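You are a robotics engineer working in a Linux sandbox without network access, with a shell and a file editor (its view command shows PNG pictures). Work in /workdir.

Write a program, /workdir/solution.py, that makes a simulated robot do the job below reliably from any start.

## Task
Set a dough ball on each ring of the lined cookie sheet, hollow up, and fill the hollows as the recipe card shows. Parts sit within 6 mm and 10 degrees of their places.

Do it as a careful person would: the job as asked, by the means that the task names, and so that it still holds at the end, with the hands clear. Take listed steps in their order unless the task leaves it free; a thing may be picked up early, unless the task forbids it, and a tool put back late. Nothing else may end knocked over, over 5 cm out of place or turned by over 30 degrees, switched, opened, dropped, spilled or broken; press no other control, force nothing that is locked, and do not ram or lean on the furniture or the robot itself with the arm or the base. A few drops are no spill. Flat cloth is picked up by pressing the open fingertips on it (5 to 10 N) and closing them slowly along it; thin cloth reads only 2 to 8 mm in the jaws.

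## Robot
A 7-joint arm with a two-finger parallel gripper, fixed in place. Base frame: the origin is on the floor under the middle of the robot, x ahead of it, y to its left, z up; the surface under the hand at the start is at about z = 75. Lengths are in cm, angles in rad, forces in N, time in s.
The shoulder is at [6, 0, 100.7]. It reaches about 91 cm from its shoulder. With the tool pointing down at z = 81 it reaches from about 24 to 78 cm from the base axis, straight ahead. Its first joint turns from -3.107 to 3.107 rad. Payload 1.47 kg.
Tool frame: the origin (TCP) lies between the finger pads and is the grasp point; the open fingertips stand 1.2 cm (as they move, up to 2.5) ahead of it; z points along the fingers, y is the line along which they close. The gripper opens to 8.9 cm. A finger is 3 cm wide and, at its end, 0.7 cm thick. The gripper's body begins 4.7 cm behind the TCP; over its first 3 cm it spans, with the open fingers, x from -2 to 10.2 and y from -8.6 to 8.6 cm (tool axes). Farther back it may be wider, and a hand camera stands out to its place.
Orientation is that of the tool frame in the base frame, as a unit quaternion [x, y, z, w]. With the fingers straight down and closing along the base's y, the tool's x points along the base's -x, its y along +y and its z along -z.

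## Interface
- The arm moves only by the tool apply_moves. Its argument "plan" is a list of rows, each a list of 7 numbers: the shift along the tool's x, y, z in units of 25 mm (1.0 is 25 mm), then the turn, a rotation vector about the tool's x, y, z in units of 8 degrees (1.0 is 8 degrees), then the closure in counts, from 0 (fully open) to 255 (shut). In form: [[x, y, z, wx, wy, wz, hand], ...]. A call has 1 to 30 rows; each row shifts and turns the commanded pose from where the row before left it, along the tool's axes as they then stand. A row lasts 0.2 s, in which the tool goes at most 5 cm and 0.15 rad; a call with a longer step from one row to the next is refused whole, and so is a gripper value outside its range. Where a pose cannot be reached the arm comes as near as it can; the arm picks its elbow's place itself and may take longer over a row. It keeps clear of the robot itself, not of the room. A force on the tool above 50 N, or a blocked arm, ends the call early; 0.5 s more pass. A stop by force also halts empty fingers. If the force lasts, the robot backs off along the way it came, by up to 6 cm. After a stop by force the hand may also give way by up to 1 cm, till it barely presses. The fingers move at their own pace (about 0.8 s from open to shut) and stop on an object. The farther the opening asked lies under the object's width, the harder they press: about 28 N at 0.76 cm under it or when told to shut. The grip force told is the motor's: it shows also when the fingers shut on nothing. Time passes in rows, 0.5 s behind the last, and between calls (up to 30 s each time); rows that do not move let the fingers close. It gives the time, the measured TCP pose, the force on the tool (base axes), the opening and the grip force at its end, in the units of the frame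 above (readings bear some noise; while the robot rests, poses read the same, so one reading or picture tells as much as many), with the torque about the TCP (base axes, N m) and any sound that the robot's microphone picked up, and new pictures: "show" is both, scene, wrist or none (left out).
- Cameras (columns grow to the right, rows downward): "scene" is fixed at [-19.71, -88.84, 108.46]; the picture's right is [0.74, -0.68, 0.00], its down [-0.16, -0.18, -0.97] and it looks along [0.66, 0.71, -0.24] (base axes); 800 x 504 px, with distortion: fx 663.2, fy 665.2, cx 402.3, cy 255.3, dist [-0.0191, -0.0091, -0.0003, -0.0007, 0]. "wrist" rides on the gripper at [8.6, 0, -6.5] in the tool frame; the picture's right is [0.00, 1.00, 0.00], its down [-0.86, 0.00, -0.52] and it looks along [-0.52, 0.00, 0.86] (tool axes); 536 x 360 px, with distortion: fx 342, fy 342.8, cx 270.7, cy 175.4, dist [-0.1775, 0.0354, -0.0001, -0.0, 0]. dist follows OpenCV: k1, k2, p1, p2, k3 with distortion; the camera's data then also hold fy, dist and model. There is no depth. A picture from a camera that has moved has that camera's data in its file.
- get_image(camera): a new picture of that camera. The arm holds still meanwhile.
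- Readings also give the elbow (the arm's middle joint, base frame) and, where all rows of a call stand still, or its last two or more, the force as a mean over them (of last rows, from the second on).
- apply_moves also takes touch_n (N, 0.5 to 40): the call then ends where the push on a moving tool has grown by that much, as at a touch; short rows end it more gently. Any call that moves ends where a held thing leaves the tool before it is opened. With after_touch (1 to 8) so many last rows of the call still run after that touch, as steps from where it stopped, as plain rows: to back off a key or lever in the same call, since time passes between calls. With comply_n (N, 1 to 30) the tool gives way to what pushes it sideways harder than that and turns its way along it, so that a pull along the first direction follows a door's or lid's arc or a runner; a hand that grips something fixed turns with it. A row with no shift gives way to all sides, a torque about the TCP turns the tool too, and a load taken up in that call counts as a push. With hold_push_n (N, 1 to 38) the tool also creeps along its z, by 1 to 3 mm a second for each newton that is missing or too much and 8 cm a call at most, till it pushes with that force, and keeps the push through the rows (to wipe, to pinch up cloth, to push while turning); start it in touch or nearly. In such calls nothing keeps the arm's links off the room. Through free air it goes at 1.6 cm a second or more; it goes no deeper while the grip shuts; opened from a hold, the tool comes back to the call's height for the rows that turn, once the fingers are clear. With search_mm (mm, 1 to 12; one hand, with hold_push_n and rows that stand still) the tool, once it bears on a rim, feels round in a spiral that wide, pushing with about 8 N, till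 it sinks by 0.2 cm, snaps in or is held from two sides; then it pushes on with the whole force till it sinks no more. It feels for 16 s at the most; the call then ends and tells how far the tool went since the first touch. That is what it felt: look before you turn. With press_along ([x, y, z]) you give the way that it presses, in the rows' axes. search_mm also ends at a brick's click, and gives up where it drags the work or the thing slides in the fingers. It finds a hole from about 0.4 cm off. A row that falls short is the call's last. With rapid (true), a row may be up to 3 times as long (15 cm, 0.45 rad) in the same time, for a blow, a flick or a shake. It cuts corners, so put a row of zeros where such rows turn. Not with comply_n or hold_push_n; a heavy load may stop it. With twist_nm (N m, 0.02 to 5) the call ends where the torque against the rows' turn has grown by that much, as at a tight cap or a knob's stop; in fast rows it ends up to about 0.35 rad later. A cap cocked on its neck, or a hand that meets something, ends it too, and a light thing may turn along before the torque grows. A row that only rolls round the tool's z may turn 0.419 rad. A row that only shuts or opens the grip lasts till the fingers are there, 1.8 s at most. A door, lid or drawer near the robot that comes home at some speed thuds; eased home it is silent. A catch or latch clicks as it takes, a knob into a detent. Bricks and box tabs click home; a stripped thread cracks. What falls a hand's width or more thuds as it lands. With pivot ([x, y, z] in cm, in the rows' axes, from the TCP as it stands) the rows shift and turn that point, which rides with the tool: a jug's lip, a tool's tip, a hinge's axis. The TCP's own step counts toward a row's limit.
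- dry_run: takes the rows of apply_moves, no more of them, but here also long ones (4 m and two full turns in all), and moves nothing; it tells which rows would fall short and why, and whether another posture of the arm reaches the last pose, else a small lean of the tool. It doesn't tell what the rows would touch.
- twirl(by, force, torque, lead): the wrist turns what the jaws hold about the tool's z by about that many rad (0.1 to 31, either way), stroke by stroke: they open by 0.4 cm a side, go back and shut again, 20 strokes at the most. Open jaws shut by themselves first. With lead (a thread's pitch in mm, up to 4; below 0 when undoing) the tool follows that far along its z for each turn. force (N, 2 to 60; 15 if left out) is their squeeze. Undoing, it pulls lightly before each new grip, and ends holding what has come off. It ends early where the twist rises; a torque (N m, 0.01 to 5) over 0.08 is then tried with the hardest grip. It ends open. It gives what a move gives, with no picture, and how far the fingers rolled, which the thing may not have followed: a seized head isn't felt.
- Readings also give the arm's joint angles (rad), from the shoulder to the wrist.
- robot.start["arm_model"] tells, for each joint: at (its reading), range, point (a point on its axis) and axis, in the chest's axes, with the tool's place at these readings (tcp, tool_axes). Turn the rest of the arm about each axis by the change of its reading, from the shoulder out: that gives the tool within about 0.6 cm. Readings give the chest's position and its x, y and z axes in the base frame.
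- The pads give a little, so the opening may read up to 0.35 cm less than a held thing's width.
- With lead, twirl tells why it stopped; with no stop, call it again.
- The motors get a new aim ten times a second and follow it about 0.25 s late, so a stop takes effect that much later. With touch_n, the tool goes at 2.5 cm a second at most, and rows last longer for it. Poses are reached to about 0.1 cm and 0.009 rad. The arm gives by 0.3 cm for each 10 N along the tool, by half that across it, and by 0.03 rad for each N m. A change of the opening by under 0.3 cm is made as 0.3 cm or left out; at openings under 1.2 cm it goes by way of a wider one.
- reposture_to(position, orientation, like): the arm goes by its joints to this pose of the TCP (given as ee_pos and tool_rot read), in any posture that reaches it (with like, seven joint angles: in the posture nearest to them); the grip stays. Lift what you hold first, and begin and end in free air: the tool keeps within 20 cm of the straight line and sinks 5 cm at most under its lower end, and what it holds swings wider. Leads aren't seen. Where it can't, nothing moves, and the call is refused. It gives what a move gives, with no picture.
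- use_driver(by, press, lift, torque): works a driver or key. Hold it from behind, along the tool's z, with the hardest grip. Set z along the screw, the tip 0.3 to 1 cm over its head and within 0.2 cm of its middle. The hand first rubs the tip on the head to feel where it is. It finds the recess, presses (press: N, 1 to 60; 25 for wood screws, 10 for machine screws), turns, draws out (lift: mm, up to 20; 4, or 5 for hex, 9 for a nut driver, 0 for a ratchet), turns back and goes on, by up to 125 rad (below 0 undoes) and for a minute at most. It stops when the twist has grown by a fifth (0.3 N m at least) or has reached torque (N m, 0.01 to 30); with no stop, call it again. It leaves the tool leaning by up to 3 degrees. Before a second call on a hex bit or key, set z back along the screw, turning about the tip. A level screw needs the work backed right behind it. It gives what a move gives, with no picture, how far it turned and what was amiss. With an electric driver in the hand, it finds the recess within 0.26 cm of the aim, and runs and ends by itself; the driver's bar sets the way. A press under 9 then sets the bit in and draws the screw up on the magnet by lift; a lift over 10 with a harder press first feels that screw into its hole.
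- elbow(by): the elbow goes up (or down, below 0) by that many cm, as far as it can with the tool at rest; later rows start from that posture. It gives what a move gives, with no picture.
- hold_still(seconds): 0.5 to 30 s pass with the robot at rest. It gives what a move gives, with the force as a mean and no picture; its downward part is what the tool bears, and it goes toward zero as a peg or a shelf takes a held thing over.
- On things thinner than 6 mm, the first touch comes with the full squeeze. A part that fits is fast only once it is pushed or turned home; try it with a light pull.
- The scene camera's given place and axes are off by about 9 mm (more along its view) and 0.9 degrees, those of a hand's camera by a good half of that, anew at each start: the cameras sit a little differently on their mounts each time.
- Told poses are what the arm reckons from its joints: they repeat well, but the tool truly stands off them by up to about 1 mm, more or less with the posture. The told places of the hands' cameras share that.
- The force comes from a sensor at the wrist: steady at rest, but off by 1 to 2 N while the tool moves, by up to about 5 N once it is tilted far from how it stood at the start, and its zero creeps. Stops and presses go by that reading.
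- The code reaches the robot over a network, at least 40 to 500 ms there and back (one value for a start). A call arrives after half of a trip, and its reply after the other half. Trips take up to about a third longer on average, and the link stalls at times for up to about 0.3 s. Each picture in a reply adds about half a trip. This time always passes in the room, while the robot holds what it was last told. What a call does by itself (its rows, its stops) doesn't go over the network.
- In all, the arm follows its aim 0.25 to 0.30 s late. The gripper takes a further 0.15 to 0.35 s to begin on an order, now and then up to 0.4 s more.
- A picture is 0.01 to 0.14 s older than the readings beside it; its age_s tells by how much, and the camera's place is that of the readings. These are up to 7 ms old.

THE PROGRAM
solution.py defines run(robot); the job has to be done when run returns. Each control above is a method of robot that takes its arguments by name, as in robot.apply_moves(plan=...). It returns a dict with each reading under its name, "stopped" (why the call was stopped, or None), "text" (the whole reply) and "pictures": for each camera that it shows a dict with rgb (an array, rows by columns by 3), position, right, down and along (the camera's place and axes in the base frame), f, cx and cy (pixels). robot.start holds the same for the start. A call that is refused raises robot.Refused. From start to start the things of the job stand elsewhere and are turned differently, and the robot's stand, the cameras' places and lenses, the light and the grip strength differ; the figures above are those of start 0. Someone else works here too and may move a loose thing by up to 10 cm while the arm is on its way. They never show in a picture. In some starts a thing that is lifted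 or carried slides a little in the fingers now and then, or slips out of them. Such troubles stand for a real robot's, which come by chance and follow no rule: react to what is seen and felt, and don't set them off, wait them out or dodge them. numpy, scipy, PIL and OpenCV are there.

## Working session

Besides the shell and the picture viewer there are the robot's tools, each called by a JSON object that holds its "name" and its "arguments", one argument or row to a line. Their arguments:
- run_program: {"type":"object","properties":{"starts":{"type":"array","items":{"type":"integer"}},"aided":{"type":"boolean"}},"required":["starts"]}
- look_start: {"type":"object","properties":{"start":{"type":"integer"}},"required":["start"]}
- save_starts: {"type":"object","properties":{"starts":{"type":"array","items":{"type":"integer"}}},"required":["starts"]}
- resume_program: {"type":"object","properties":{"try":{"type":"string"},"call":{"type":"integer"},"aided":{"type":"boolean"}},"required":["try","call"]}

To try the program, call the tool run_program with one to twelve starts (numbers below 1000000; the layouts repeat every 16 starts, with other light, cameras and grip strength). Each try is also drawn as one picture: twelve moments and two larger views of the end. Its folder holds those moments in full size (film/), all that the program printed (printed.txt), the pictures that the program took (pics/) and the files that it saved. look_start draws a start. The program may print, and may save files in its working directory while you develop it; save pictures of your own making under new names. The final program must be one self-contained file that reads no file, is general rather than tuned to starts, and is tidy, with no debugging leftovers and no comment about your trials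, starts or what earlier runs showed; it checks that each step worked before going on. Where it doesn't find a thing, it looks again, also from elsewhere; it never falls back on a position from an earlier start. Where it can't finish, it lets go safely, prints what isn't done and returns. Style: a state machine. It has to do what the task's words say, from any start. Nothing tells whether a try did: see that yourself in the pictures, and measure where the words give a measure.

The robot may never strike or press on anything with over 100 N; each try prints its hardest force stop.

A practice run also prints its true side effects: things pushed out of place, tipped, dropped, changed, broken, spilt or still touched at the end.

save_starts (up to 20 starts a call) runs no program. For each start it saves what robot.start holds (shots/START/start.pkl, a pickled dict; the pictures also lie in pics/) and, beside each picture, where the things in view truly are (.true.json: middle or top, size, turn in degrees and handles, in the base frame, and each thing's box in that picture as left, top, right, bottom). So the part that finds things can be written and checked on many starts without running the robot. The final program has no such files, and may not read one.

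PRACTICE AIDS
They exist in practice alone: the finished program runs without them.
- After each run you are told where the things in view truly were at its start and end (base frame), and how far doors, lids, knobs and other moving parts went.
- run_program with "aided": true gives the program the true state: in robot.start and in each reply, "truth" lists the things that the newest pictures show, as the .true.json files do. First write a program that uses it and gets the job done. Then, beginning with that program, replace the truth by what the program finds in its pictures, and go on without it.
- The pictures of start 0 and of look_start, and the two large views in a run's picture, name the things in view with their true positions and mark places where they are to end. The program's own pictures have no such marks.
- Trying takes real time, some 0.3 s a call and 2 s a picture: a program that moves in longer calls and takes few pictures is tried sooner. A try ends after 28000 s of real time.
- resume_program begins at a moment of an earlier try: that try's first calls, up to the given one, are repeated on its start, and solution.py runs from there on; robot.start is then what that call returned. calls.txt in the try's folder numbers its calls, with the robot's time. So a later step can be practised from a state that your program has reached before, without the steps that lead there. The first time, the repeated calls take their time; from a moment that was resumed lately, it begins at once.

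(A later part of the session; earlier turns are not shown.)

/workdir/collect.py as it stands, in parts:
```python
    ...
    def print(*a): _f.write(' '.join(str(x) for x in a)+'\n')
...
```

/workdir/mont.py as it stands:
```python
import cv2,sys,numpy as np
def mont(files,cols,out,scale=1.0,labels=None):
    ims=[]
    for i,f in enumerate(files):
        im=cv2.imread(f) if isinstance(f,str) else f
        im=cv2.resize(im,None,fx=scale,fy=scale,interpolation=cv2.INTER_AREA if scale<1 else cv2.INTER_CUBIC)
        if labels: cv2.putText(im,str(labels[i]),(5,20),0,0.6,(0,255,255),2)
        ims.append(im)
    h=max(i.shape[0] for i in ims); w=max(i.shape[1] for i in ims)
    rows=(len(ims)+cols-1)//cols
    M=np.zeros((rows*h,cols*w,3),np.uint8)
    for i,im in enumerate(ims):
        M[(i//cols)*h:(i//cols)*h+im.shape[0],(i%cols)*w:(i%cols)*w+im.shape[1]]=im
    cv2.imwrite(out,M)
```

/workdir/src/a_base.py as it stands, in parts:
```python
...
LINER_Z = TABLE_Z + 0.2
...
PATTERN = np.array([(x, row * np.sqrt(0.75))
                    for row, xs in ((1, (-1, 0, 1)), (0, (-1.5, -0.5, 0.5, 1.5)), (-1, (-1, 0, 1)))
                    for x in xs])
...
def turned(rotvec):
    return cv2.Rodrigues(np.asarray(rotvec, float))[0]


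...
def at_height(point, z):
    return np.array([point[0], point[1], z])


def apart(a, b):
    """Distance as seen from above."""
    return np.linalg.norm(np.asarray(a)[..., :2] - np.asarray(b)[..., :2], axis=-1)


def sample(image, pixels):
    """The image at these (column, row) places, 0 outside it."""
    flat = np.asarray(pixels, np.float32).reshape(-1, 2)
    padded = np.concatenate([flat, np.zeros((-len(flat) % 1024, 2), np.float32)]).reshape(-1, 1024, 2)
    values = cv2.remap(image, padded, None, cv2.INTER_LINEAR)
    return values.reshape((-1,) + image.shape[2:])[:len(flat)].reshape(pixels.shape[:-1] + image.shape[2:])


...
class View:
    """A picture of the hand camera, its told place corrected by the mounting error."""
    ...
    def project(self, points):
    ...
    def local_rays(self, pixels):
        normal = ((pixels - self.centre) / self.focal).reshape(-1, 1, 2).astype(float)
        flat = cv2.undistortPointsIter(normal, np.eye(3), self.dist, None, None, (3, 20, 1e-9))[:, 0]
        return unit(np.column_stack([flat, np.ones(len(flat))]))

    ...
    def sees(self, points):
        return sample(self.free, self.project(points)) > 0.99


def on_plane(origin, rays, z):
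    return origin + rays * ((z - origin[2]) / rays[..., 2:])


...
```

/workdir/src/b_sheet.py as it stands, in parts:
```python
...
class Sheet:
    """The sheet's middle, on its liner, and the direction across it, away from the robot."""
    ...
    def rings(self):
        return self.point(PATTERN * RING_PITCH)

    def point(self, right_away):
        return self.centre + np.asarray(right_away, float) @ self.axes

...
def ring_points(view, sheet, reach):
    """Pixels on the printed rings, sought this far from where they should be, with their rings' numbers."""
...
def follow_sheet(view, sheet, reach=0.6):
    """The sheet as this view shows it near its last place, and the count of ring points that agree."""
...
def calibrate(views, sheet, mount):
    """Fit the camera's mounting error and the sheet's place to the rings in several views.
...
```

{"name": "run_program", "arguments": {
  "starts": [18,19,20,21,22,23,25,26,28,29],
  "aided": true
}}

```text
start 18: the program ran to its end; ended at 69 s after 46 calls; force stops 0; side effects: none; picture: runs/005_start18/film.png
truly, at the start (base frame, cm): lined cookie sheet middle [48.1, 20.5, 75.7], turned -45.0 degrees; thumbprint dough ball middle [9.0, 44.1, 77.2], turned -132.0 degrees; thumbprint dough ball middle [14.9, 39.6, 77.2], turned 2.0 degrees; thumbprint dough ball middle [19.8, 34.8, 77.2], turned 49.0 degrees; thumbprint dough ball middle [11.7, 53.8, 76.7], turned -62.0 degrees; thumbprint dough ball middle [21.3, 26.5, 76.7], turned 130.0 degrees; thumbprint dough ball middle [19.8, 44.5, 77.2], turned -170.0 degrees; thumbprint dough ball middle [36.0, 38.7, 77.2], turned 0.0 degrees; thumbprint dough ball middle [23.2, 53.3, 77.2], turned -108.0 degrees; thumbprint dough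 ball middle [25.5, 38.5, 77.2], turned 57.0 degrees; thumbprint dough ball middle [30.6, 49.1, 76.9], turned -20.0 degrees; hazelnut middle [62.6, 4.3, 76.6], turned -122.0 degrees; candied cherry middle [75.7, -11.6, 75.8], turned 46.0 degrees; white chocolate drop middle [60.6, -4.7, 76.6], turned -45.0 degrees; white chocolate drop middle [76.3, -5.2, 76.6], turned 126.0 degrees; hazelnut middle [67.6, 1.8, 76.6], turned -117.0 degrees
truly, at the end (base frame, cm): lined cookie sheet middle [48.1, 20.5, 75.7], turned -45.0 degrees; thumbprint dough ball middle [9.0, 44.1, 77.2], turned -132.0 degrees; thumbprint dough ball middle [14.9, 39.6, 77.2], turned 2.0 degrees; thumbprint dough ball middle [19.8, 34.8, 77.2], turned 49.0 degrees; thumbprint dough ball middle [11.7, 53.8, 76.7], turned -62.0 degrees; thumbprint dough ball middle [21.3, 26.5, 76.7], turned 130.0 degrees; thumbprint dough ball middle [19.8, 44.5, 77.2], turned -170.0 degrees; thumbprint dough ball middle [36.0, 38.7, 77.2], turned 0.0 degrees; thumbprint dough ball middle [23.2, 53.3, 77.2], turned -108.0 degrees; thumbprint dough ball middle [25.5, 38.5, 77.2], turned 57.0 degrees; thumbprint dough ball middle [30.6, 49.1, 76.9], turned -20.0 degrees; hazelnut middle [62.6, 4.3, 76.6], turned -122.0 degrees; candied cherry middle [75.7, -11.6, 75.8], turned 46.0 degrees; white chocolate drop middle [60.6, -4.7, 76.6], turned -45.0 degrees; white chocolate drop middle [76.3, -5.2, 76.6], turned 126.0 degrees; hazelnut middle [67.6, 1.8, 76.6], turned -117.0 degrees

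start 19: the program ran to its end; ended at 62 s after 46 calls; force stops 0; side effects: none; picture: runs/005_start19/film.png
truly, at the start (base frame, cm): lined cookie sheet middle [48.1, 20.5, 75.7], turned -45.0 degrees; thumbprint dough ball middle [18.6, 59.5, 76.9], turned -124.0 degrees; thumbprint dough ball middle [7.2, 41.4, 76.8], turned 3.0 degrees; thumbprint dough ball middle [19.8, 34.8, 77.2], turned 49.0 degrees; thumbprint dough ball middle [11.9, 54.3, 76.6], turned 36.0 degrees; thumbprint dough ball middle [24.7, 29.9, 77.2], turned 143.0 degrees; thumbprint dough ball middle [14.2, 38.5, 77.2], turned -138.0 degrees; thumbprint dough ball middle [24.7, 39.6, 77.2], turned -123.0 degrees; thumbprint dough ball middle [18.6, 46.3, 77.2], turned -150.0 degrees; thumbprint dough ball middle [33.9, 35.5, 77.2], turned 64.0 degrees; thumbprint dough ball middle [31.4, 43.0, 77.2], turned 139.0 degrees; hazelnut middle [63.7, 10.0, 75.8], turned 73.0 degrees; candied cherry middle [75.2, 4.3, 75.8], turned -44.0 degrees; white chocolate drop middle [71.7, -18.6, 75.8], turned 19.0 degrees; white chocolate drop middle [63.6, -3.3, 76.6], turned -123.0 degrees; hazelnut middle [57.0, 2.9, 75.8], turned 144.0 degrees
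truly, at the end (base frame, cm): lined cookie sheet middle [48.1, 20.5, 75.7], turned -45.0 degrees; thumbprint dough ball middle [19.8, 34.8, 77.2], turned 49.0 degrees; thumbprint dough ball middle [24.7, 29.9, 77.2], turned 143.0 degrees; thumbprint dough ball middle [14.2, 38.5, 77.2], turned -138.0 degrees; thumbprint dough ball middle [24.7, 39.6, 77.2], turned -123.0 degrees; thumbprint dough ball middle [33.9, 35.5, 77.2], turned 64.0 degrees; hazelnut middle [63.7, 10.0, 75.8], turned 73.0 degrees; candied cherry middle [75.2, 4.3, 75.8], turned -44.0 degrees; white chocolate drop middle [71.7, -18.6, 75.8], turned 19.0 degrees; white chocolate drop middle [63.6, -3.3, 76.6], turned -123.0 degrees; hazelnut middle [57.0, 2.9, 75.8], turned 144.0 degrees; candied cherry middle [55.3, -1.1, 76.6], turned -137.0 degrees; hazelnut middle [80.5, -5.7, 75.8], turned -107.0 degrees; white chocolate drop middle [69.2, -5.8, 76.6], turned -92.0 degrees; white chocolate drop middle [55.9, -10.5, 75.8], turned 152.0 degrees; hazelnut middle [60.7, -5.1, 76.6], turned 143.0 degrees

start 20: the program ran to its end; ended at 65 s after 46 calls; force stops 0; side effects: none; picture: runs/005_start20/film.png
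truly, at the start (base frame, cm): lined cookie sheet middle [49.3, 28.1, 75.7], turned -43.0 degrees; thumbprint dough ball middle [10.1, 52.1, 77.2], turned -46.0 degrees; thumbprint dough ball middle [10.8, 44.6, 76.7], turned -59.0 degrees; thumbprint dough ball middle [19.6, 42.2, 77.2], turned 48.0 degrees; thumbprint dough ball middle [16.9, 65.6, 76.7], turned -146.0 degrees; thumbprint dough ball middle [22.9, 33.2, 76.9], turned -151.0 degrees; thumbprint dough ball middle [37.3, 46.5, 77.2], turned -137.0 degrees; thumbprint dough ball middle [24.6, 47.0, 77.2], turned -124.0 degrees; thumbprint dough ball middle [27.7, 60.4, 76.7], turned 22.0 degrees; thumbprint dough ball middle [32.3, 41.8, 77.2], turned 4.0 degrees; thumbprint dough ball middle [29.6, 51.7, 77.2], turned 17.0 degrees; hazelnut middle [61.3, 11.7, 76.6], turned 64.0 degrees; candied cherry middle [52.7, 7.9, 75.8], turned -140.0 degrees; white chocolate drop middle [66.9, 15.6, 75.8], turned 134.0 degrees; white chocolate drop middle [78.4, -0.5, 75.8], turned -72.0 degrees; hazelnut middle [67.3, -1.8, 76.6], turned 112.0 degrees
truly, at the end (base frame, cm): lined cookie sheet middle [49.3, 28.1, 75.7], turned -43.0 degrees; thumbprint dough ball middle [10.1, 52.1, 77.2], turned -46.0 degrees; thumbprint dough ball middle [10.8, 44.6, 76.7], turned -59.0 degrees; thumbprint dough ball middle [19.6, 42.2, 77.2], turned 48.0 degrees; thumbprint dough ball middle [22.9, 33.2, 76.9], turned -151.0 degrees; thumbprint dough ball middle [37.3, 46.5, 77.2], turned -137.0 degrees; thumbprint dough ball middle [24.6, 47.0, 77.2], turned -124.0 degrees; thumbprint dough ball middle [32.3, 41.8, 77.2], turned 4.0 degrees; thumbprint dough ball middle [29.6, 51.7, 77.2], turned 17.0 degrees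; hazelnut middle [61.3, 11.7, 76.6], turned 64.0 degrees; candied cherry middle [52.7, 7.9, 75.8], turned -140.0 degrees; white chocolate drop middle [66.9, 15.6, 75.8], turned 134.0 degrees; white chocolate drop middle [78.4, -0.5, 75.8], turned -72.0 degrees; hazelnut middle [67.3, -1.8, 76.6], turned 112.0 degrees; candied cherry middle [70.2, -10.7, 75.8], turned -135.0 degrees; hazelnut middle [74.4, -4.5, 75.8], turned -151.0 degrees

start 21: the program ran to its end; ended at 76 s after 46 calls; force stops 0; side effects: none; picture: runs/005_start21/film.png
truly, at the start (base frame, cm): lined cookie sheet middle [48.1, 27.6, 75.7], turned -45.0 degrees; thumbprint dough ball middle [33.0, 51.3, 77.2], turned 21.0 degrees; thumbprint dough ball middle [7.2, 48.4, 76.8], turned -3.0 degrees; thumbprint dough ball middle [19.8, 41.8, 77.2], turned 49.0 degrees; thumbprint dough ball middle [18.6, 54.3, 77.2], turned 136.0 degrees; thumbprint dough ball middle [24.5, 33.2, 77.2], turned -24.0 degrees; thumbprint dough ball middle [25.9, 57.4, 77.2], turned 149.0 degrees; thumbprint dough ball middle [25.3, 48.2, 77.2], turned -13.0 degrees; thumbprint dough ball middle [20.4, 63.7, 77.2], turned 29.0 degrees; thumbprint dough ball middle [31.7, 43.4, 77.2], turned 41.0 degrees; thumbprint dough ball middle [12.7, 58.6, 77.2], turned 114.0 degrees; hazelnut middle [52.2, 5.1, 75.8], turned 23.0 degrees; candied cherry middle [73.8, 1.8, 76.6], turned -38.0 degrees; white chocolate drop middle [63.0, 7.6, 76.6], turned 87.0 degrees; white chocolate drop middle [78.5, 8.3, 75.8], turned 123.0 degrees; hazelnut middle [64.1, 13.8, 76.6], turned -171.0 degrees
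truly, at the end (base frame, cm): lined cookie sheet middle [48.1, 27.6, 75.7], turned -45.0 degrees; thumbprint dough ball middle [33.0, 51.3, 77.2], turned 21.0 degrees; thumbprint dough ball middle [7.2, 48.4, 76.8], turned -3.0 degrees; thumbprint dough ball middle [19.8, 41.8, 77.2], turned 49.0 degrees; thumbprint dough ball middle [18.6, 54.3, 77.2], turned 136.0 degrees; thumbprint dough ball middle [24.5, 33.2, 77.2], turned -24.0 degrees; thumbprint dough ball middle [25.9, 57.4, 77.2], turned 149.0 degrees; thumbprint dough ball middle [25.3, 48.2, 77.2], turned -13.0 degrees; thumbprint dough ball middle [20.4, 63.7, 77.2], turned 29.0 degrees; thumbprint dough ball middle [31.7, 43.4, 77.2], turned 41.0 degrees; thumbprint dough ball middle [12.7, 58.6, 77.2], turned 114.0 degrees; hazelnut middle [52.2, 5.1, 75.8], turned 23.0 degrees; candied cherry middle [73.8, 1.8, 76.6], turned -38.0 degrees; white chocolate drop middle [63.0, 7.6, 76.6], turned 87.0 degrees; white chocolate drop middle [78.5, 8.3, 75.8], turned 123.0 degrees; hazelnut middle [64.1, 13.8, 76.6], turned -171.0 degrees

start 22: the program ran to its end; ended at 78 s after 46 calls; force stops 0; side effects: none; picture: runs/005_start22/film.png
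truly, at the start (base frame, cm): lined cookie sheet middle [44.3, -25.0, 75.7], turned -90.0 degrees; thumbprint dough ball middle [29.3, 21.9, 76.9], turned -160.0 degrees; thumbprint dough ball middle [33.7, 12.0, 77.2], turned -41.0 degrees; thumbprint dough ball middle [33.9, 5.1, 77.2], turned 6.0 degrees; thumbprint dough ball middle [40.3, 19.1, 77.2], turned 53.0 degrees; thumbprint dough ball middle [33.5, -4.2, 77.2], turned -165.0 degrees; thumbprint dough ball middle [40.6, 12.2, 77.2], turned 147.0 degrees; thumbprint dough ball middle [40.8, 5.3, 77.2], turned -166.0 degrees; thumbprint dough ball middle [47.1, 19.1, 77.2], turned 100.0 degrees; thumbprint dough ball middle [47.4, -4.0, 77.2], turned 70.0 degrees; thumbprint dough ball middle [48.1, 3.2, 77.2], turned -70.0 degrees; hazelnut middle [33.8, -51.7, 76.6], turned 136.0 degrees; candied cherry middle [35.7, -66.1, 75.8], turned -152.0 degrees; white chocolate drop middle [48.3, -65.2, 75.8], turned -22.0 degrees; white chocolate drop middle [41.5, -61.4, 76.6], turned 13.0 degrees; hazelnut middle [47.8, -51.5, 75.7], turned -64.0 degrees
truly, at the end (base frame, cm): lined cookie sheet middle [44.3, -25.0, 75.7], turned -90.0 degrees; thumbprint dough ball middle [29.3, 21.9, 76.9], turned -160.0 degrees; thumbprint dough ball middle [33.7, 12.0, 77.2], turned -41.0 degrees; thumbprint dough ball middle [33.9, 5.1, 77.2], turned 6.0 degrees; thumbprint dough ball middle [40.3, 19.1, 77.2], turned 53.0 degrees; thumbprint dough ball middle [33.5, -4.2, 77.2], turned -165.0 degrees; thumbprint dough ball middle [40.6, 12.2, 77.2], turned 147.0 degrees; thumbprint dough ball middle [40.8, 5.3, 77.2], turned -166.0 degrees; thumbprint dough ball middle [47.1, 19.1, 77.2], turned 100.0 degrees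; thumbprint dough ball middle [47.4, -4.0, 77.2], turned 70.0 degrees; thumbprint dough ball middle [48.1, 3.2, 77.2], turned -70.0 degrees; hazelnut middle [33.8, -51.7, 76.6], turned 136.0 degrees; candied cherry middle [35.7, -66.1, 75.8], turned -152.0 degrees; white chocolate drop middle [48.3, -65.2, 75.8], turned -22.0 degrees; white chocolate drop middle [41.5, -61.4, 76.6], turned 13.0 degrees; hazelnut middle [47.8, -51.5, 75.7], turned -64.0 degrees

start 23: the program ran to its end; ended at 79 s after 46 calls; force stops 0; side effects: none; picture: runs/005_start23/film.png
truly, at the start (base frame, cm): lined cookie sheet middle [40.6, -25.4, 75.7], turned -94.0 degrees; thumbprint dough ball middle [30.8, 17.8, 77.2], turned -120.0 degrees; thumbprint dough ball middle [49.5, 19.4, 77.2], turned 167.0 degrees; thumbprint dough ball middle [32.7, 9.4, 77.2], turned -123.0 degrees; thumbprint dough ball middle [41.5, 21.9, 77.2], turned 91.0 degrees; thumbprint dough ball middle [30.8, 1.5, 77.2], turned 120.0 degrees; thumbprint dough ball middle [40.0, 4.7, 77.2], turned -90.0 degrees; thumbprint dough ball middle [50.7, -3.5, 76.8], turned -165.0 degrees; thumbprint dough ball middle [46.8, 11.5, 77.2], turned -123.0 degrees; thumbprint dough ball middle [39.5, -2.1, 77.2], turned -76.0 degrees; thumbprint dough ball middle [46.6, 4.6, 77.2], turned -29.0 degrees; hazelnut middle [31.9, -52.9, 76.6], turned -50.0 degrees; candied cherry middle [26.9, -45.8, 75.8], turned 80.0 degrees; white chocolate drop middle [51.4, -60.7, 75.8], turned -63.0 degrees; white chocolate drop middle [42.9, -47.9, 76.6], turned 15.0 degrees; hazelnut middle [42.6, -65.7, 75.8], turned 111.0 degrees
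truly, at the end (base frame, cm): lined cookie sheet middle [40.6, -25.4, 75.7], turned -94.0 degrees; thumbprint dough ball middle [30.8, 17.8, 77.2], turned -120.0 degrees; thumbprint dough ball middle [49.5, 19.4, 77.2], turned 167.0 degrees; thumbprint dough ball middle [32.7, 9.4, 77.2], turned -123.0 degrees; thumbprint dough ball middle [41.5, 21.9, 77.2], turned 91.0 degrees; thumbprint dough ball middle [30.8, 1.5, 77.2], turned 120.0 degrees; thumbprint dough ball middle [40.0, 4.7, 77.2], turned -90.0 degrees; thumbprint dough ball middle [50.7, -3.5, 76.8], turned -165.0 degrees; thumbprint dough ball middle [46.8, 11.5, 77.2], turned -123.0 degrees; thumbprint dough ball middle [39.5, -2.1, 77.2], turned -76.0 degrees; thumbprint dough ball middle [46.6, 4.6, 77.2], turned -29.0 degrees; hazelnut middle [31.9, -52.9, 76.6], turned -50.0 degrees; candied cherry middle [26.9, -45.8, 75.8], turned 80.0 degrees; white chocolate drop middle [51.4, -60.7, 75.8], turned -63.0 degrees; white chocolate drop middle [42.9, -47.9, 76.6], turned 15.0 degrees; hazelnut middle [42.6, -65.7, 75.8], turned 111.0 degrees

start 25: the program ran to its end; ended at 71 s after 46 calls; force stops 0; side effects: none; picture: runs/005_start25/film.png
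truly, at the start (base frame, cm): lined cookie sheet middle [43.5, -9.5, 75.7], turned -90.0 degrees; thumbprint dough ball middle [29.4, 36.0, 76.7], turned 78.0 degrees; thumbprint dough ball middle [30.2, 28.9, 76.9], turned 42.0 degrees; thumbprint dough ball middle [34.5, 17.4, 77.2], turned 166.0 degrees; thumbprint dough ball middle [39.9, 29.1, 77.2], turned -179.0 degrees; thumbprint dough ball middle [43.8, 37.3, 77.2], turned -147.0 degrees; thumbprint dough ball middle [48.2, 19.1, 77.2], turned -9.0 degrees; thumbprint dough ball middle [52.1, 27.4, 76.8], turned 103.0 degrees; thumbprint dough ball middle [52.1, 35.2, 76.8], turned 12.0 degrees; thumbprint dough ball middle [41.1, 14.7, 77.2], turned -74.0 degrees; thumbprint dough ball middle [47.9, 12.8, 77.2], turned -100.0 degrees; hazelnut middle [46.9, -37.6, 76.6], turned -88.0 degrees; candied cherry middle [30.3, -28.0, 75.8], turned 12.0 degrees; white chocolate drop middle [43.4, -27.9, 75.8], turned -162.0 degrees; white chocolate drop middle [36.5, -28.2, 75.8], turned -69.0 degrees; hazelnut middle [32.6, -50.8, 75.8], turned 34.0 degrees
truly, at the end (base frame, cm): lined cookie sheet middle [43.5, -9.5, 75.7], turned -90.0 degrees; thumbprint dough ball middle [29.4, 36.0, 76.7], turned 78.0 degrees; thumbprint dough ball middle [30.2, 28.9, 76.9], turned 42.0 degrees; thumbprint dough ball middle [34.5, 17.4, 77.2], turned 166.0 degrees; thumbprint dough ball middle [39.9, 29.1, 77.2], turned -179.0 degrees; thumbprint dough ball middle [43.8, 37.3, 77.2], turned -147.0 degrees; thumbprint dough ball middle [48.2, 19.1, 77.2], turned -9.0 degrees; thumbprint dough ball middle [52.1, 27.4, 76.8], turned 103.0 degrees; thumbprint dough ball middle [52.1, 35.2, 76.8], turned 12.0 degrees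; thumbprint dough ball middle [41.1, 14.7, 77.2], turned -74.0 degrees; thumbprint dough ball middle [47.9, 12.8, 77.2], turned -100.0 degrees; candied cherry middle [30.3, -28.0, 75.8], turned 12.0 degrees; white chocolate drop middle [43.4, -27.9, 75.8], turned -162.0 degrees; white chocolate drop middle [36.5, -28.2, 75.8], turned -69.0 degrees; hazelnut middle [32.6, -50.8, 75.8], turned 34.0 degrees; hazelnut middle [29.6, -45.9, 75.7], turned 71.0 degrees

start 26: the program ran to its end; ended at 69 s after 46 calls; force stops 0; side effects: none; picture: runs/005_start26/film.png
truly, at the start (base frame, cm): lined cookie sheet middle [51.7, 22.6, 75.7], turned -48.0 degrees; thumbprint dough ball middle [38.1, 44.2, 77.2], turned 150.0 degrees; thumbprint dough ball middle [20.7, 39.7, 77.2], turned 45.0 degrees; thumbprint dough ball middle [14.5, 44.1, 77.2], turned -41.0 degrees; thumbprint dough ball middle [26.7, 31.4, 77.2], turned 119.0 degrees; thumbprint dough ball middle [9.4, 50.3, 77.2], turned -159.0 degrees; thumbprint dough ball middle [25.8, 44.2, 77.2], turned -127.0 degrees; thumbprint dough ball middle [19.1, 59.1, 77.2], turned 32.0 degrees; thumbprint dough ball middle [33.2, 38.9, 77.2], turned -10.0 degrees; thumbprint dough ball middle [23.1, 64.2, 76.8], turned -143.0 degrees; hazelnut middle [66.3, -7.0, 76.6], turned 80.0 degrees; candied cherry middle [75.4, -4.6, 76.6], turned 41.0 degrees; white chocolate drop middle [59.8, 3.4, 76.6], turned 98.0 degrees; white chocolate drop middle [69.2, -2.8, 76.6], turned 0.0 degrees; hazelnut middle [79.9, -0.1, 76.6], turned 121.0 degrees; candied cherry middle [68.7, -12.8, 75.8], turned -7.0 degrees
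truly, at the end (base frame, cm): lined cookie sheet middle [51.7, 22.6, 75.7], turned -48.0 degrees; thumbprint dough ball middle [38.1, 44.2, 77.2], turned 150.0 degrees; thumbprint dough ball middle [20.7, 39.7, 77.2], turned 45.0 degrees; thumbprint dough ball middle [26.7, 31.4, 77.2], turned 119.0 degrees; thumbprint dough ball middle [33.2, 38.9, 77.2], turned -10.0 degrees; hazelnut middle [66.3, -7.0, 76.6], turned 80.0 degrees; candied cherry middle [75.4, -4.6, 76.6], turned 41.0 degrees; white chocolate drop middle [59.8, 3.4, 76.6], turned 98.0 degrees; white chocolate drop middle [69.2, -2.8, 76.6], turned 0.0 degrees; hazelnut middle [79.9, -0.1, 76.6], turned 121.0 degrees; candied cherry middle [68.7, -12.8, 75.8], turned -7.0 degrees; hazelnut middle [80.7, -5.4, 75.8], turned -15.0 degrees; white chocolate drop middle [66.3, 8.4, 76.6], turned 46.0 degrees; white chocolate drop middle [70.8, 6.7, 76.6], turned 47.0 degrees; hazelnut middle [77.9, -8.2, 75.8], turned 77.0 degrees; topping platter middle [69.7, -0.3, 75.4], turned -45.0 degrees

start 28: the program ran to its end; ended at 71 s after 46 calls; force stops 0; side effects: none; picture: runs/005_start28/film.png
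truly, at the start (base frame, cm): lined cookie sheet middle [52.7, 25.9, 75.7], turned -45.0 degrees; thumbprint dough ball middle [17.1, 51.6, 77.2], turned -45.0 degrees; thumbprint dough ball middle [22.0, 46.7, 77.2], turned 2.0 degrees; thumbprint dough ball middle [25.5, 40.5, 77.2], turned -42.0 degrees; thumbprint dough ball middle [22.0, 56.5, 77.2], turned 96.0 degrees; thumbprint dough ball middle [28.4, 34.6, 76.8], turned 56.0 degrees; thumbprint dough ball middle [26.9, 51.6, 77.2], turned -170.0 degrees; thumbprint dough ball middle [31.8, 46.7, 77.2], turned -123.0 degrees; thumbprint dough ball middle [26.8, 61.4, 77.2], turned 33.0 degrees; thumbprint dough ball middle [36.6, 41.8, 77.2], turned -29.0 degrees; thumbprint dough ball middle [38.7, 55.1, 76.9], turned -93.0 degrees; hazelnut middle [77.4, 11.0, 75.8], turned 127.0 degrees; candied cherry middle [79.7, -4.7, 75.8], turned 158.0 degrees; white chocolate drop middle [74.6, 14.7, 75.8], turned -174.0 degrees; white chocolate drop middle [61.4, 7.1, 76.6], turned 160.0 degrees; hazelnut middle [58.7, 4.7, 76.6], turned -169.0 degrees
truly, at the end (base frame, cm): lined cookie sheet middle [52.7, 25.9, 75.7], turned -45.0 degrees; thumbprint dough ball middle [17.1, 51.6, 77.2], turned -45.0 degrees; thumbprint dough ball middle [22.0, 46.7, 77.2], turned 2.0 degrees; thumbprint dough ball middle [25.5, 40.5, 77.2], turned -42.0 degrees; thumbprint dough ball middle [22.0, 56.5, 77.2], turned 96.0 degrees; thumbprint dough ball middle [28.4, 34.6, 76.8], turned 56.0 degrees; thumbprint dough ball middle [26.9, 51.6, 77.2], turned -170.0 degrees; hazelnut middle [77.4, 11.0, 75.8], turned 127.0 degrees; candied cherry middle [79.7, -4.7, 75.8], turned 158.0 degrees; white chocolate drop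 middle [74.6, 14.7, 75.8], turned -174.0 degrees; white chocolate drop middle [61.4, 7.1, 76.6], turned 160.0 degrees; hazelnut middle [58.7, 4.7, 76.6], turned -169.0 degrees; candied cherry middle [69.7, -4.5, 76.6], turned -2.0 degrees; hazelnut middle [80.9, 1.3, 76.6], turned 91.0 degrees; white chocolate drop middle [76.9, 0.3, 76.6], turned -59.0 degrees; white chocolate drop middle [67.8, 6.0, 76.6], turned 90.0 degrees

start 29: the program ran to its end; ended at 76 s after 46 calls; force stops 0; side effects: none; picture: runs/005_start29/film.png
truly, at the start (base frame, cm): lined cookie sheet middle [51.6, 24.1, 75.7], turned -45.0 degrees; thumbprint dough ball middle [14.6, 41.6, 76.8], turned 71.0 degrees; thumbprint dough ball middle [23.0, 59.1, 77.2], turned 72.0 degrees; thumbprint dough ball middle [19.1, 35.9, 76.7], turned 151.0 degrees; thumbprint dough ball middle [38.4, 42.3, 77.2], turned -49.0 degrees; thumbprint dough ball middle [29.1, 32.6, 77.2], turned 142.0 degrees; thumbprint dough ball middle [27.1, 44.9, 77.2], turned -39.0 degrees; thumbprint dough ball middle [17.9, 52.6, 77.2], turned 3.0 degrees; thumbprint dough ball middle [29.3, 52.1, 77.2], turned -77.0 degrees; thumbprint dough ball middle [34.0, 37.4, 77.2], turned -30.0 degrees; thumbprint dough ball middle [34.1, 47.1, 77.2], turned 17.0 degrees; hazelnut middle [58.9, -2.3, 75.9], turned -113.0 degrees; candied cherry middle [79.9, -3.6, 76.6], turned -30.0 degrees; white chocolate drop middle [64.1, 10.2, 75.8], turned -142.0 degrees; white chocolate drop middle [75.9, -10.2, 75.8], turned -130.0 degrees; hazelnut middle [67.9, 8.7, 76.6], turned -166.0 degrees
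truly, at the end (base frame, cm): lined cookie sheet middle [51.6, 24.1, 75.7], turned -45.0 degrees; thumbprint dough ball middle [14.6, 41.6, 76.8], turned 71.0 degrees; thumbprint dough ball middle [23.0, 59.1, 77.2], turned 72.0 degrees; thumbprint dough ball middle [19.1, 35.9, 76.7], turned 151.0 degrees; thumbprint dough ball middle [38.4, 42.3, 77.2], turned -49.0 degrees; thumbprint dough ball middle [29.1, 32.6, 77.2], turned 142.0 degrees; thumbprint dough ball middle [27.1, 44.9, 77.2], turned -39.0 degrees; thumbprint dough ball middle [17.9, 52.6, 77.2], turned 3.0 degrees; thumbprint dough ball middle [29.3, 52.1, 77.2], turned -77.0 degrees; thumbprint dough ball middle [34.0, 37.4, 77.2], turned -30.0 degrees; thumbprint dough ball middle [34.1, 47.1, 77.2], turned 17.0 degrees; hazelnut middle [58.9, -2.3, 75.9], turned -113.0 degrees; candied cherry middle [79.9, -3.6, 76.6], turned -30.0 degrees; white chocolate drop middle [64.1, 10.2, 75.8], turned -142.0 degrees; white chocolate drop middle [75.9, -10.2, 75.8], turned -130.0 degrees; hazelnut middle [67.9, 8.7, 76.6], turned -166.0 degrees
```

```bash
cd /workdir; grep -h "Sheet" runs/*_start2[0-9]/dbg.txt | cut -c1-200 | awk 'NR%4==0' | head -20
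```

```text
Sheet(centre=array([49.27672622, 27.98157011, 75.2       ]), facing=np.float64(0.8132437480180464)) [-0.1753 -0.0071  0.1222  0.0049  0.0008  0.0099] 2.598305182838014 0.181212869
Sheet(centre=array([48.12349697, 27.59197773, 75.2       ]), facing=np.float64(0.7828412996822438)) [ 0.2293 -0.6104  1.2883 -0.0016 -0.005  -0.0032] 3.021481119833133 0.18205177100000003
Sheet(centre=array([ 44.20699236, -25.02701723,  75.2       ]), facing=np.float64(-0.0003939792604525334)) [-1.641e-01  5.500e-03  9.889e-01 -5.800e-03 -4.000e-04  1.300e-03] 3.0350684383703594 0.1768
Sheet(centre=array([ 40.58291855, -25.34302788,  75.2       ]), facing=np.float64(-0.06440557362401507)) [ 0.1839 -0.4646  0.8449 -0.0069  0.0044  0.0012] 2.888382038799313 0.172769913
Sheet(centre=array([43.44440757, -9.54017057, 75.2       ]), facing=np.float64(0.0010945334983199057)) [ 0.1383 -0.7096  0.7887 -0.0036 -0.0068 -0.0022] 2.9489275726427766 0.18813258500000007
Sheet(centre=array([51.65406809, 22.65798593, 75.2       ]), facing=np.float64(0.730527002235427)) [ 6.358e-01 -2.350e-02  5.508e-01  6.000e-04  3.600e-03 -1.400e-03] 2.609358723969719 0.1739996729999
Sheet(centre=array([52.60145837, 25.86104511, 75.2       ]), facing=np.float64(0.7928059839209239)) [-0.4453 -0.2903  0.6863  0.0014  0.0022  0.0017] 3.329975261313355 0.170651051
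Sheet(centre=array([51.60239146, 24.10033688, 75.2       ]), facing=np.float64(0.7888545539139328)) [-0.389   0.0633  0.4229  0.0035 -0.0016  0.0039] 2.9274423008430865 0.18165494999999998
```

```bash
cd /workdir; cat > dev.py <<'E'
import glob,pickle,os,sys,time
for f in sorted(glob.glob('/workdir/src/[a-y]_*.py')): exec(compile(open(f).read(),f,'exec'))
from mont import mont
np.set_printoptions(suppress=True,precision=3,linewidth=200)
def runs(pat='runs/00[45]_*'): return sorted(glob.glob(pat))
def load(r):
    D=pickle.load(open(r+'/log.pkl','rb')); return D
def bgr(v): return np.ascontiguousarray(v.rgb[:,:,::-1]).astype(np.uint8)
E
cat > t.py <<'E'
exec(open('dev.py').read())
for r in runs():
    D=load(r); sheet=Sheet(*D['sheet']); views=[View(d['pic'],D['mount'],d['gap']) for d in D['log'] if d['tag'] in('cal','card','search')]
    S=[]
    for v in views:
        px,ring=ring_points(v,follow_sheet(v,sheet,1.0)[0],0.5)
        if len(ring)>40: S.append((v,v.local_rays(px),ring))
    ms,ps=np.repeat([0.5,0.01],3),np.repeat([0.06,0.002],3)
    def err(x):
        sh=Sheet(sheet.centre+(x[0],x[1],0),sheet.facing+x[2]/10); rings=sh.point(PATTERN*x[3]); out=[x[6:]]
        for (v,rays,ring),sl in zip(S,x[12:].reshape(-1,6)*ps):
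            t=x[6:12]*ms+sl
            seen=on_plane(v.told_place+v.told_axes@t[:3],rays@(v.told_axes@turned(t[3:])).T,x[5])
            out.append(np.arcsinh((apart(seen,rings[ring])-x[4])/0.03))
        return np.concatenate(out)
    f=least_squares(err,np.r_[0,0,0,7.3,2.6,75.2,D['mount']/ms,np.zeros(6*len(S))]); x=f.x
    print(r[-7:],len(S),x[3:6],x[6:12]*ms,np.abs(x[12:]).max().round(2),f.fun.std().round(2))
ims=[];lab=[]
for r in runs():
    D=load(r); f=[d for d in D['log'] if d['tag']=='fill']
    ims.append(np.ascontiguousarray(f[0]['pic']['rgb'][:,:,::-1])); lab.append(r[-2:])
mont(ims,4,'v/a.png',0.9,lab)
E
python3 t.py
```

```text
_start0 8 [ 7.395  2.631 75.522] [ 0.292 -0.521 -0.492  0.001  0.009  0.003] 0.69 0.22
_start8 8 [ 7.398  2.632 75.418] [ 0.398  0.075 -0.538  0.001 -0.006 -0.   ] 0.5 0.19
start18 8 [ 7.401  2.633 75.407] [-0.211  0.063  0.474  0.002  0.009 -0.003] 0.87 0.2
start19 8 [ 7.4    2.632 75.421] [ 0.01  -0.025  0.255  0.004  0.007  0.006] 0.4 0.19
start20 8 [ 7.394  2.63  75.31 ] [-0.169  0.088 -0.246  0.004  0.     0.01 ] 0.88 0.21
start21 8 [ 7.401  2.633 75.531] [ 0.198 -0.406  0.721 -0.001 -0.004 -0.006] 0.95 0.19
start22 8 [ 7.388  2.628 75.529] [-0.16   0.211  0.448 -0.005 -0.     0.002] 0.66 0.21
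start23 8 [ 7.389  2.629 75.46 ] [ 0.197 -0.3    0.363 -0.007  0.004  0.002] 0.65 0.21
start25 8 [ 7.388  2.628 75.488] [ 0.136 -0.534  0.29  -0.004 -0.007 -0.002] 0.71 0.19
start26 8 [ 7.393  2.63  75.325] [ 0.659  0.084  0.179  0.001  0.005 -0.002] 0.99 0.21
start28 8 [ 7.403  2.633 75.383] [-0.441 -0.152  0.234  0.001  0.002  0.003] 0.59 0.19
start29 8 [ 7.4    2.632 75.354] [-0.376  0.196  0.006  0.004 -0.002  0.006] 0.76 0.21
```

View /workdir/v/a.png

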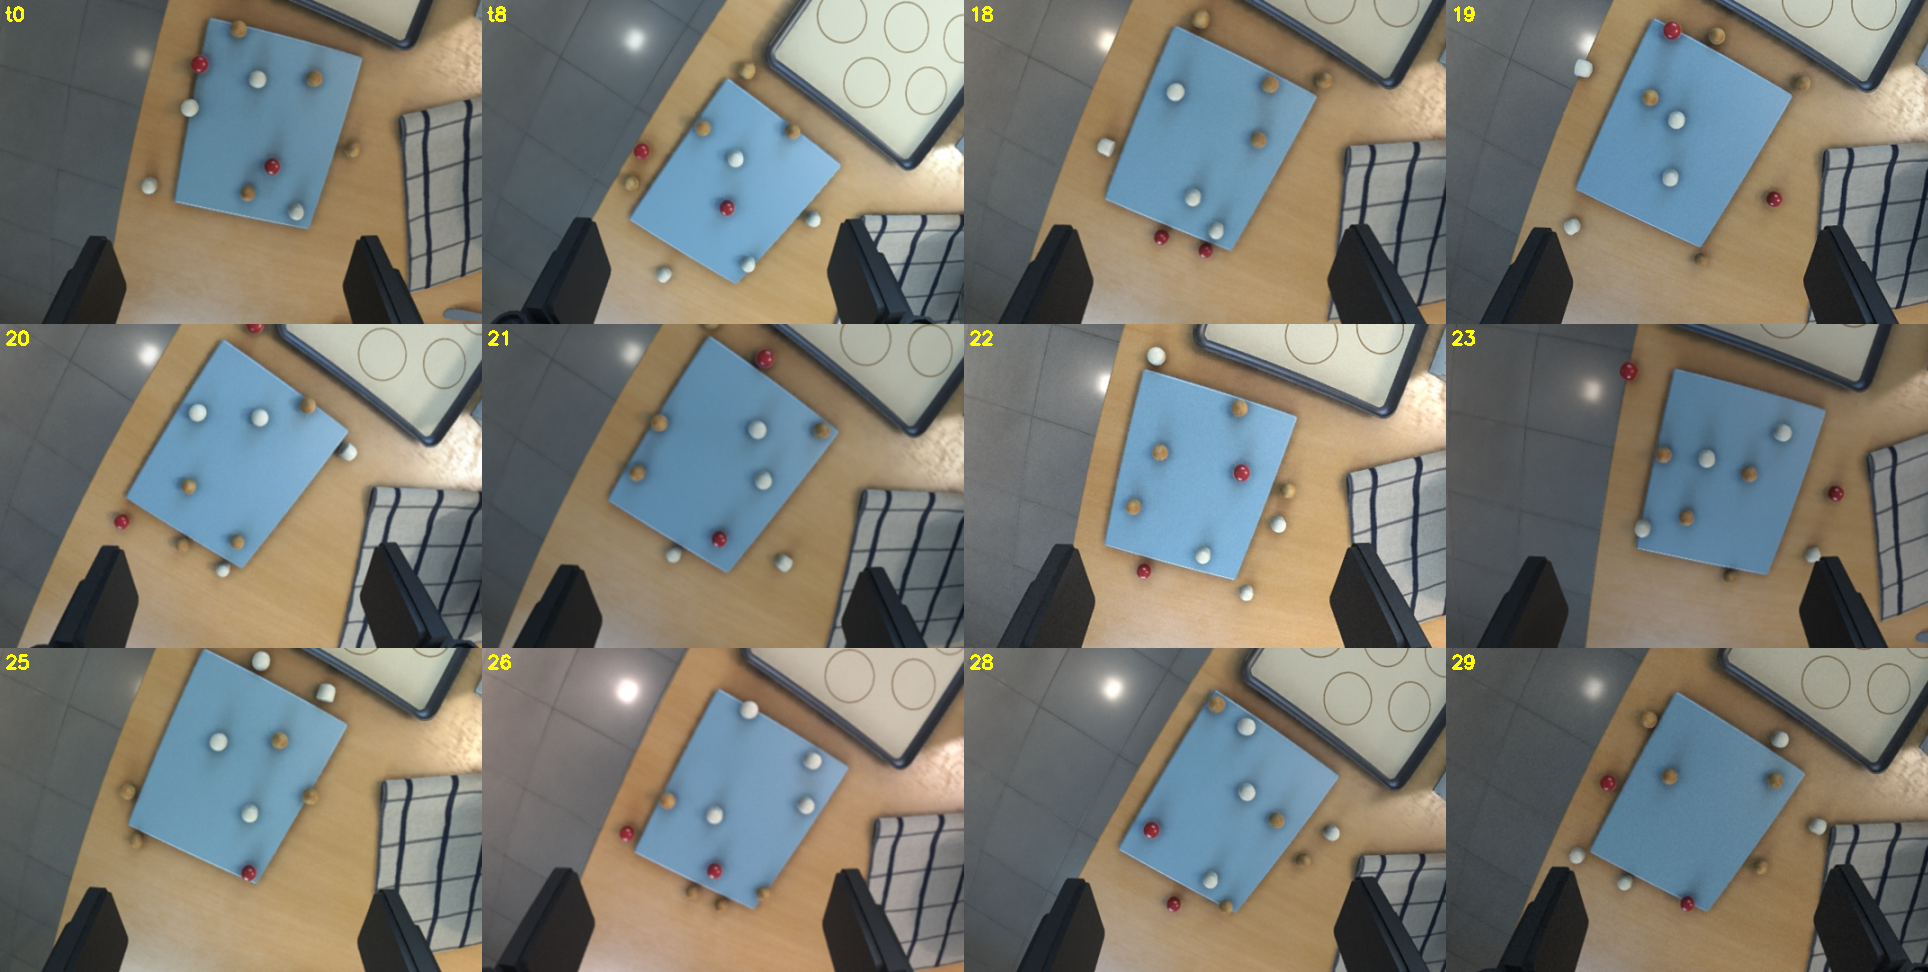

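```bash
cd /workdir; sed -i 's/^LINER_Z = .*/LINER_Z = TABLE_Z + 0.4/; s/^RING_PITCH = .*/RING_PITCH = 7.4/; s/^RING_RADIUS = .*/RING_RADIUS = 2.63/' src/a_base.py
cat >> dev.py <<'E'
def prep(r):
    """recalibrated views of a collecting run"""
    D=load(r); c=r+'/cal.pkl'
    if not os.path.exists(c):
        sheet=Sheet(at_height(D['sheet'][0],LINER_Z),D['sheet'][1]); views=[View(d['pic'],D['mount'],d['gap']) for d in D['log'] if d['tag']=='cal']
        m=D['mount']
        for _ in range(2): sheet,m,w=calibrate(views,sheet,m)
        print('cal',r,w); pickle.dump((sheet.centre,sheet.facing,m),open(c,'wb'))
    c,f,m=pickle.load(open(c,'rb')); V={}
    for d in D['log']: V.setdefault(d['tag'],[]).append(View(d['pic'],m,d['gap']))
    T={}
    for d in D['log']:
        for t in d['truth']: T[(t['name'],round(t['centre'][0]),round(t['centre'][1]))]=t
    T=list(T.values()); T=[t for i,t in enumerate(T) if all(apart(t['centre'],u['centre'])>.5 or t['name']!=u['name'] for u in T[:i])]
    return Sheet(c,f),V,T
E
cat > t.py <<'E'
exec(open('dev.py').read())
for r in runs():
    sheet,V,T=prep(r)
    lin=[np.median(sample(v.rgb,v.project(sheet.rings[v.sees(sheet.rings)])),0) for v in V['cal'][:3]+V['card']+V['dough'][:2]+V['fill'][:1] if v.sees(sheet.rings).any()]
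    lin=np.array(lin); w=lin[0]/lin[0,1]
    print(r[-7:],'linG',lin[:,1].round(),'R/G',(lin[:,0]/lin[:,1]).round(2),'B/G',(lin[:,2]/lin[:,1]).round(2))
    out={}
    for t in T:
        if 'sheet' in t['name'] or 'platter' in t['name']: continue
        for v in (V['dough'] if 'dough' in t['name'] else V['fill']):
            P=np.array(t['centre'])+np.random.uniform(-1,1,(100,3))*t['size'][0]*.22
            if v.sees(P).all(): out.setdefault(t['name'][:3],[]).append(np.median(sample(v.rgb,v.project(P)),0)/w)
    print('      ',{k:(np.percentile(np.array(c)[:,1],[0,100]).round().tolist(),np.percentile(np.log(np.array(c)[:,0]/np.array(c)[:,1]),[0,100]).round(2).tolist(),np.percentile(np.log(np.array(c)[:,2]/np.array(c)[:,1]),[0,100]).round(2).tolist()) for k,c in out.items()})
sheet,V,T=prep('runs/005_start26'); sheet2,V2,T2=prep('runs/005_start25')
ims=[]
for v in (V['dough'][0],V2['dough'][1],V2['ball'][0],V['fill'][0]):
    L=np.log(cv2.GaussianBlur(v.rgb,(0,0),.8)+4); m=L[...,0]-1.5*L[...,1]+.5*L[...,2]
    ims+= [bgr(v),cv2.applyColorMap(np.clip((m+.25)*300,0,255).astype(np.uint8),cv2.COLORMAP_TURBO)]
mont(ims,4,'v/a.png',.8)
E
python3 t.py
```

```text
cal runs/004_start0 0.5846105704765464
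_start0 linG [163. 153. 175. 171. 178. 177.] R/G [1.01 1.01 1.   1.01 1.01 0.99] B/G [0.89 0.89 0.89 0.9  0.89 0.91]
       {'thu': ([33.0, 40.0], [0.24, 0.37], [-0.1, -0.01]), 'haz': ([103.0, 139.0], [0.17, 0.25], [-0.35, -0.24]), 'can': ([39.0, 53.0], [1.0, 1.11], [0.2, 0.26]), 'whi': ([167.0, 214.0], [-0.05, -0.03], [0.04, 0.06])}
cal runs/004_start8 0.4137445864721336
_start8 linG [203. 211. 207. 201. 186. 198. 228.] R/G [0.96 0.96 0.95 0.96 0.95 0.95 0.96] B/G [0.92 0.93 0.93 0.93 0.93 0.94 0.93]
       {'thu': ([33.0, 63.0], [0.21, 0.34], [-0.08, 0.06]), 'haz': ([123.0, 162.0], [0.15, 0.22], [-0.35, -0.27]), 'can': ([44.0, 57.0], [0.93, 1.17], [0.19, 0.27]), 'whi': ([202.0, 238.0], [-0.05, -0.02], [0.05, 0.07])}
cal runs/005_start18 0.817502274291788
start18 linG [208. 190. 189. 193. 192. 196.] R/G [0.99 0.99 0.98 0.99 0.99 0.98] B/G [0.91 0.91 0.92 0.92 0.92 0.93]
       {'thu': ([36.0, 52.0], [0.24, 0.35], [-0.1, 0.04]), 'haz': ([112.0, 130.0], [0.16, 0.24], [-0.34, -0.28]), 'can': ([46.0, 49.0], [0.96, 1.1], [0.19, 0.28]), 'whi': ([195.0, 216.0], [-0.05, -0.03], [0.05, 0.06])}
cal runs/005_start19 0.44217134167060984
start19 linG [192. 204. 191. 198. 197. 188. 204.] R/G [0.97 0.97 0.97 0.97 0.96 0.96 0.97] B/G [0.93 0.93 0.94 0.94 0.93 0.94 0.93]
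       {'thu': ([41.0, 52.0], [0.23, 0.33], [-0.07, 0.04]), 'haz': ([110.0, 131.0], [0.21, 0.27], [-0.36, -0.29]), 'can': ([43.0, 53.0], [1.02, 1.04], [0.23, 0.26]), 'whi': ([193.0, 224.0], [-0.05, -0.03], [0.04, 0.05])}
cal runs/005_start20 0.8046380206370307
start20 linG [203. 209. 201. 205. 199. 199. 207.] R/G [0.98 0.97 0.97 0.98 0.98 0.97 0.98] B/G [0.93 0.92 0.92 0.93 0.93 0.93 0.93]
       {'thu': ([40.0, 53.0], [0.21, 0.34], [-0.08, 0.04]), 'haz': ([121.0, 150.0], [0.16, 0.25], [-0.37, -0.27]), 'can': ([49.0, 50.0], [1.04, 1.1], [0.21, 0.22]), 'whi': ([203.0, 225.0], [-0.04, -0.01], [0.03, 0.05])}
cal runs/005_start21 0.796672527316582
start21 linG [173. 168. 175. 175. 173. 178. 179.] R/G [0.97 0.97 0.97 0.97 0.97 0.97 0.98] B/G [0.93 0.93 0.93 0.92 0.93 0.93 0.93]
       {'thu': ([34.0, 44.0], [0.23, 0.35], [-0.07, 0.02]), 'haz': ([100.0, 124.0], [0.18, 0.23], [-0.33, -0.28]), 'can': ([42.0, 46.0], [0.97, 1.07], [0.21, 0.25]), 'whi': ([174.0, 192.0], [-0.05, -0.03], [0.04, 0.06])}
cal runs/005_start22 0.4163841044718021
start22 linG [232. 216. 197. 216. 204. 222. 226.] R/G [1.   0.99 1.   1.   0.99 0.98 0.99] B/G [0.93 0.92 0.92 0.92 0.93 0.94 0.92]
       {'thu': ([43.0, 58.0], [0.27, 0.36], [-0.09, -0.01]), 'haz': ([137.0, 191.0], [0.15, 0.25], [-0.35, -0.26]), 'can': ([56.0, 62.0], [0.97, 1.12], [0.21, 0.23]), 'whi': ([236.0, 254.0], [-0.05, -0.01], [0.05, 0.08])}
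cal runs/005_start23 0.47297948167254983
start23 linG [145. 151. 141. 152. 159. 175.] R/G [1.   0.99 0.99 0.99 0.99 0.98] B/G [0.93 0.93 0.94 0.94 0.93 0.96]
       {'thu': ([28.0, 37.0], [0.3, 0.38], [-0.09, 0.02]), 'haz': ([97.0, 115.0], [0.17, 0.24], [-0.35, -0.29]), 'can': ([32.0, 36.0], [1.07, 1.2], [0.21, 0.29]), 'whi': ([151.0, 168.0], [-0.06, -0.03], [0.04, 0.06])}
cal runs/005_start25 0.6764717254232236
start25 linG [176. 174. 182. 183. 163. 173.] R/G [0.98 0.99 0.98 0.99 0.98 0.97] B/G [0.89 0.89 0.91 0.9  0.9  0.9 ]
       {'thu': ([29.0, 49.0], [0.19, 0.36], [-0.11, 0.01]), 'haz': ([117.0, 144.0], [0.18, 0.24], [-0.38, -0.28]), 'can': ([40.0, 51.0], [0.99, 1.14], [0.17, 0.22]), 'whi': ([188.0, 212.0], [-0.05, -0.02], [0.04, 0.05])}
cal runs/005_start26 0.8370742304259275
start26 linG [218. 204. 200. 198. 210. 180. 193.] R/G [1.05 1.05 1.05 1.06 1.05 1.05 1.06] B/G [0.91 0.91 0.92 0.91 0.92 0.93 0.91]
       {'thu': ([37.0, 144.0], [0.16, 0.36], [-0.23, -0.01]), 'haz': ([130.0, 143.0], [0.18, 0.24], [-0.31, -0.27]), 'can': ([45.0, 62.0], [0.82, 1.11], [0.17, 0.26]), 'whi': ([196.0, 239.0], [-0.05, -0.03], [0.05, 0.06])}
cal runs/005_start28 0.611440075456784
start28 linG [188. 180. 194. 197. 204. 193. 181.] R/G [1.   1.   0.99 0.99 0.99 0.99 1.  ] B/G [0.91 0.91 0.92 0.92 0.92 0.92 0.92]
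       {'thu': ([32.0, 48.0], [0.24, 0.33], [-0.08, 0.0]), 'haz': ([97.0, 134.0], [0.2, 0.27], [-0.34, -0.3]), 'can': ([45.0, 47.0], [1.01, 1.1], [0.19, 0.22]), 'whi': ([185.0, 218.0], [-0.06, -0.03], [0.05, 0.07])}
cal runs/005_start29 0.5788137230896576
start29 linG [156. 152. 157. 166. 148. 169. 159.] R/G [1.01 1.   0.99 1.   1.   1.   1.  ] B/G [0.9  0.9  0.9  0.91 0.9  0.91 0.9 ]
       {'thu': ([25.0, 39.0], [0.23, 0.37], [-0.12, 0.01]), 'haz': ([91.0, 116.0], [0.15, 0.21], [-0.34, -0.27]), 'can': ([35.0, 37.0], [1.05, 1.13], [0.25, 0.27]), 'whi': ([158.0, 179.0], [-0.06, -0.03], [0.04, 0.07])}
```

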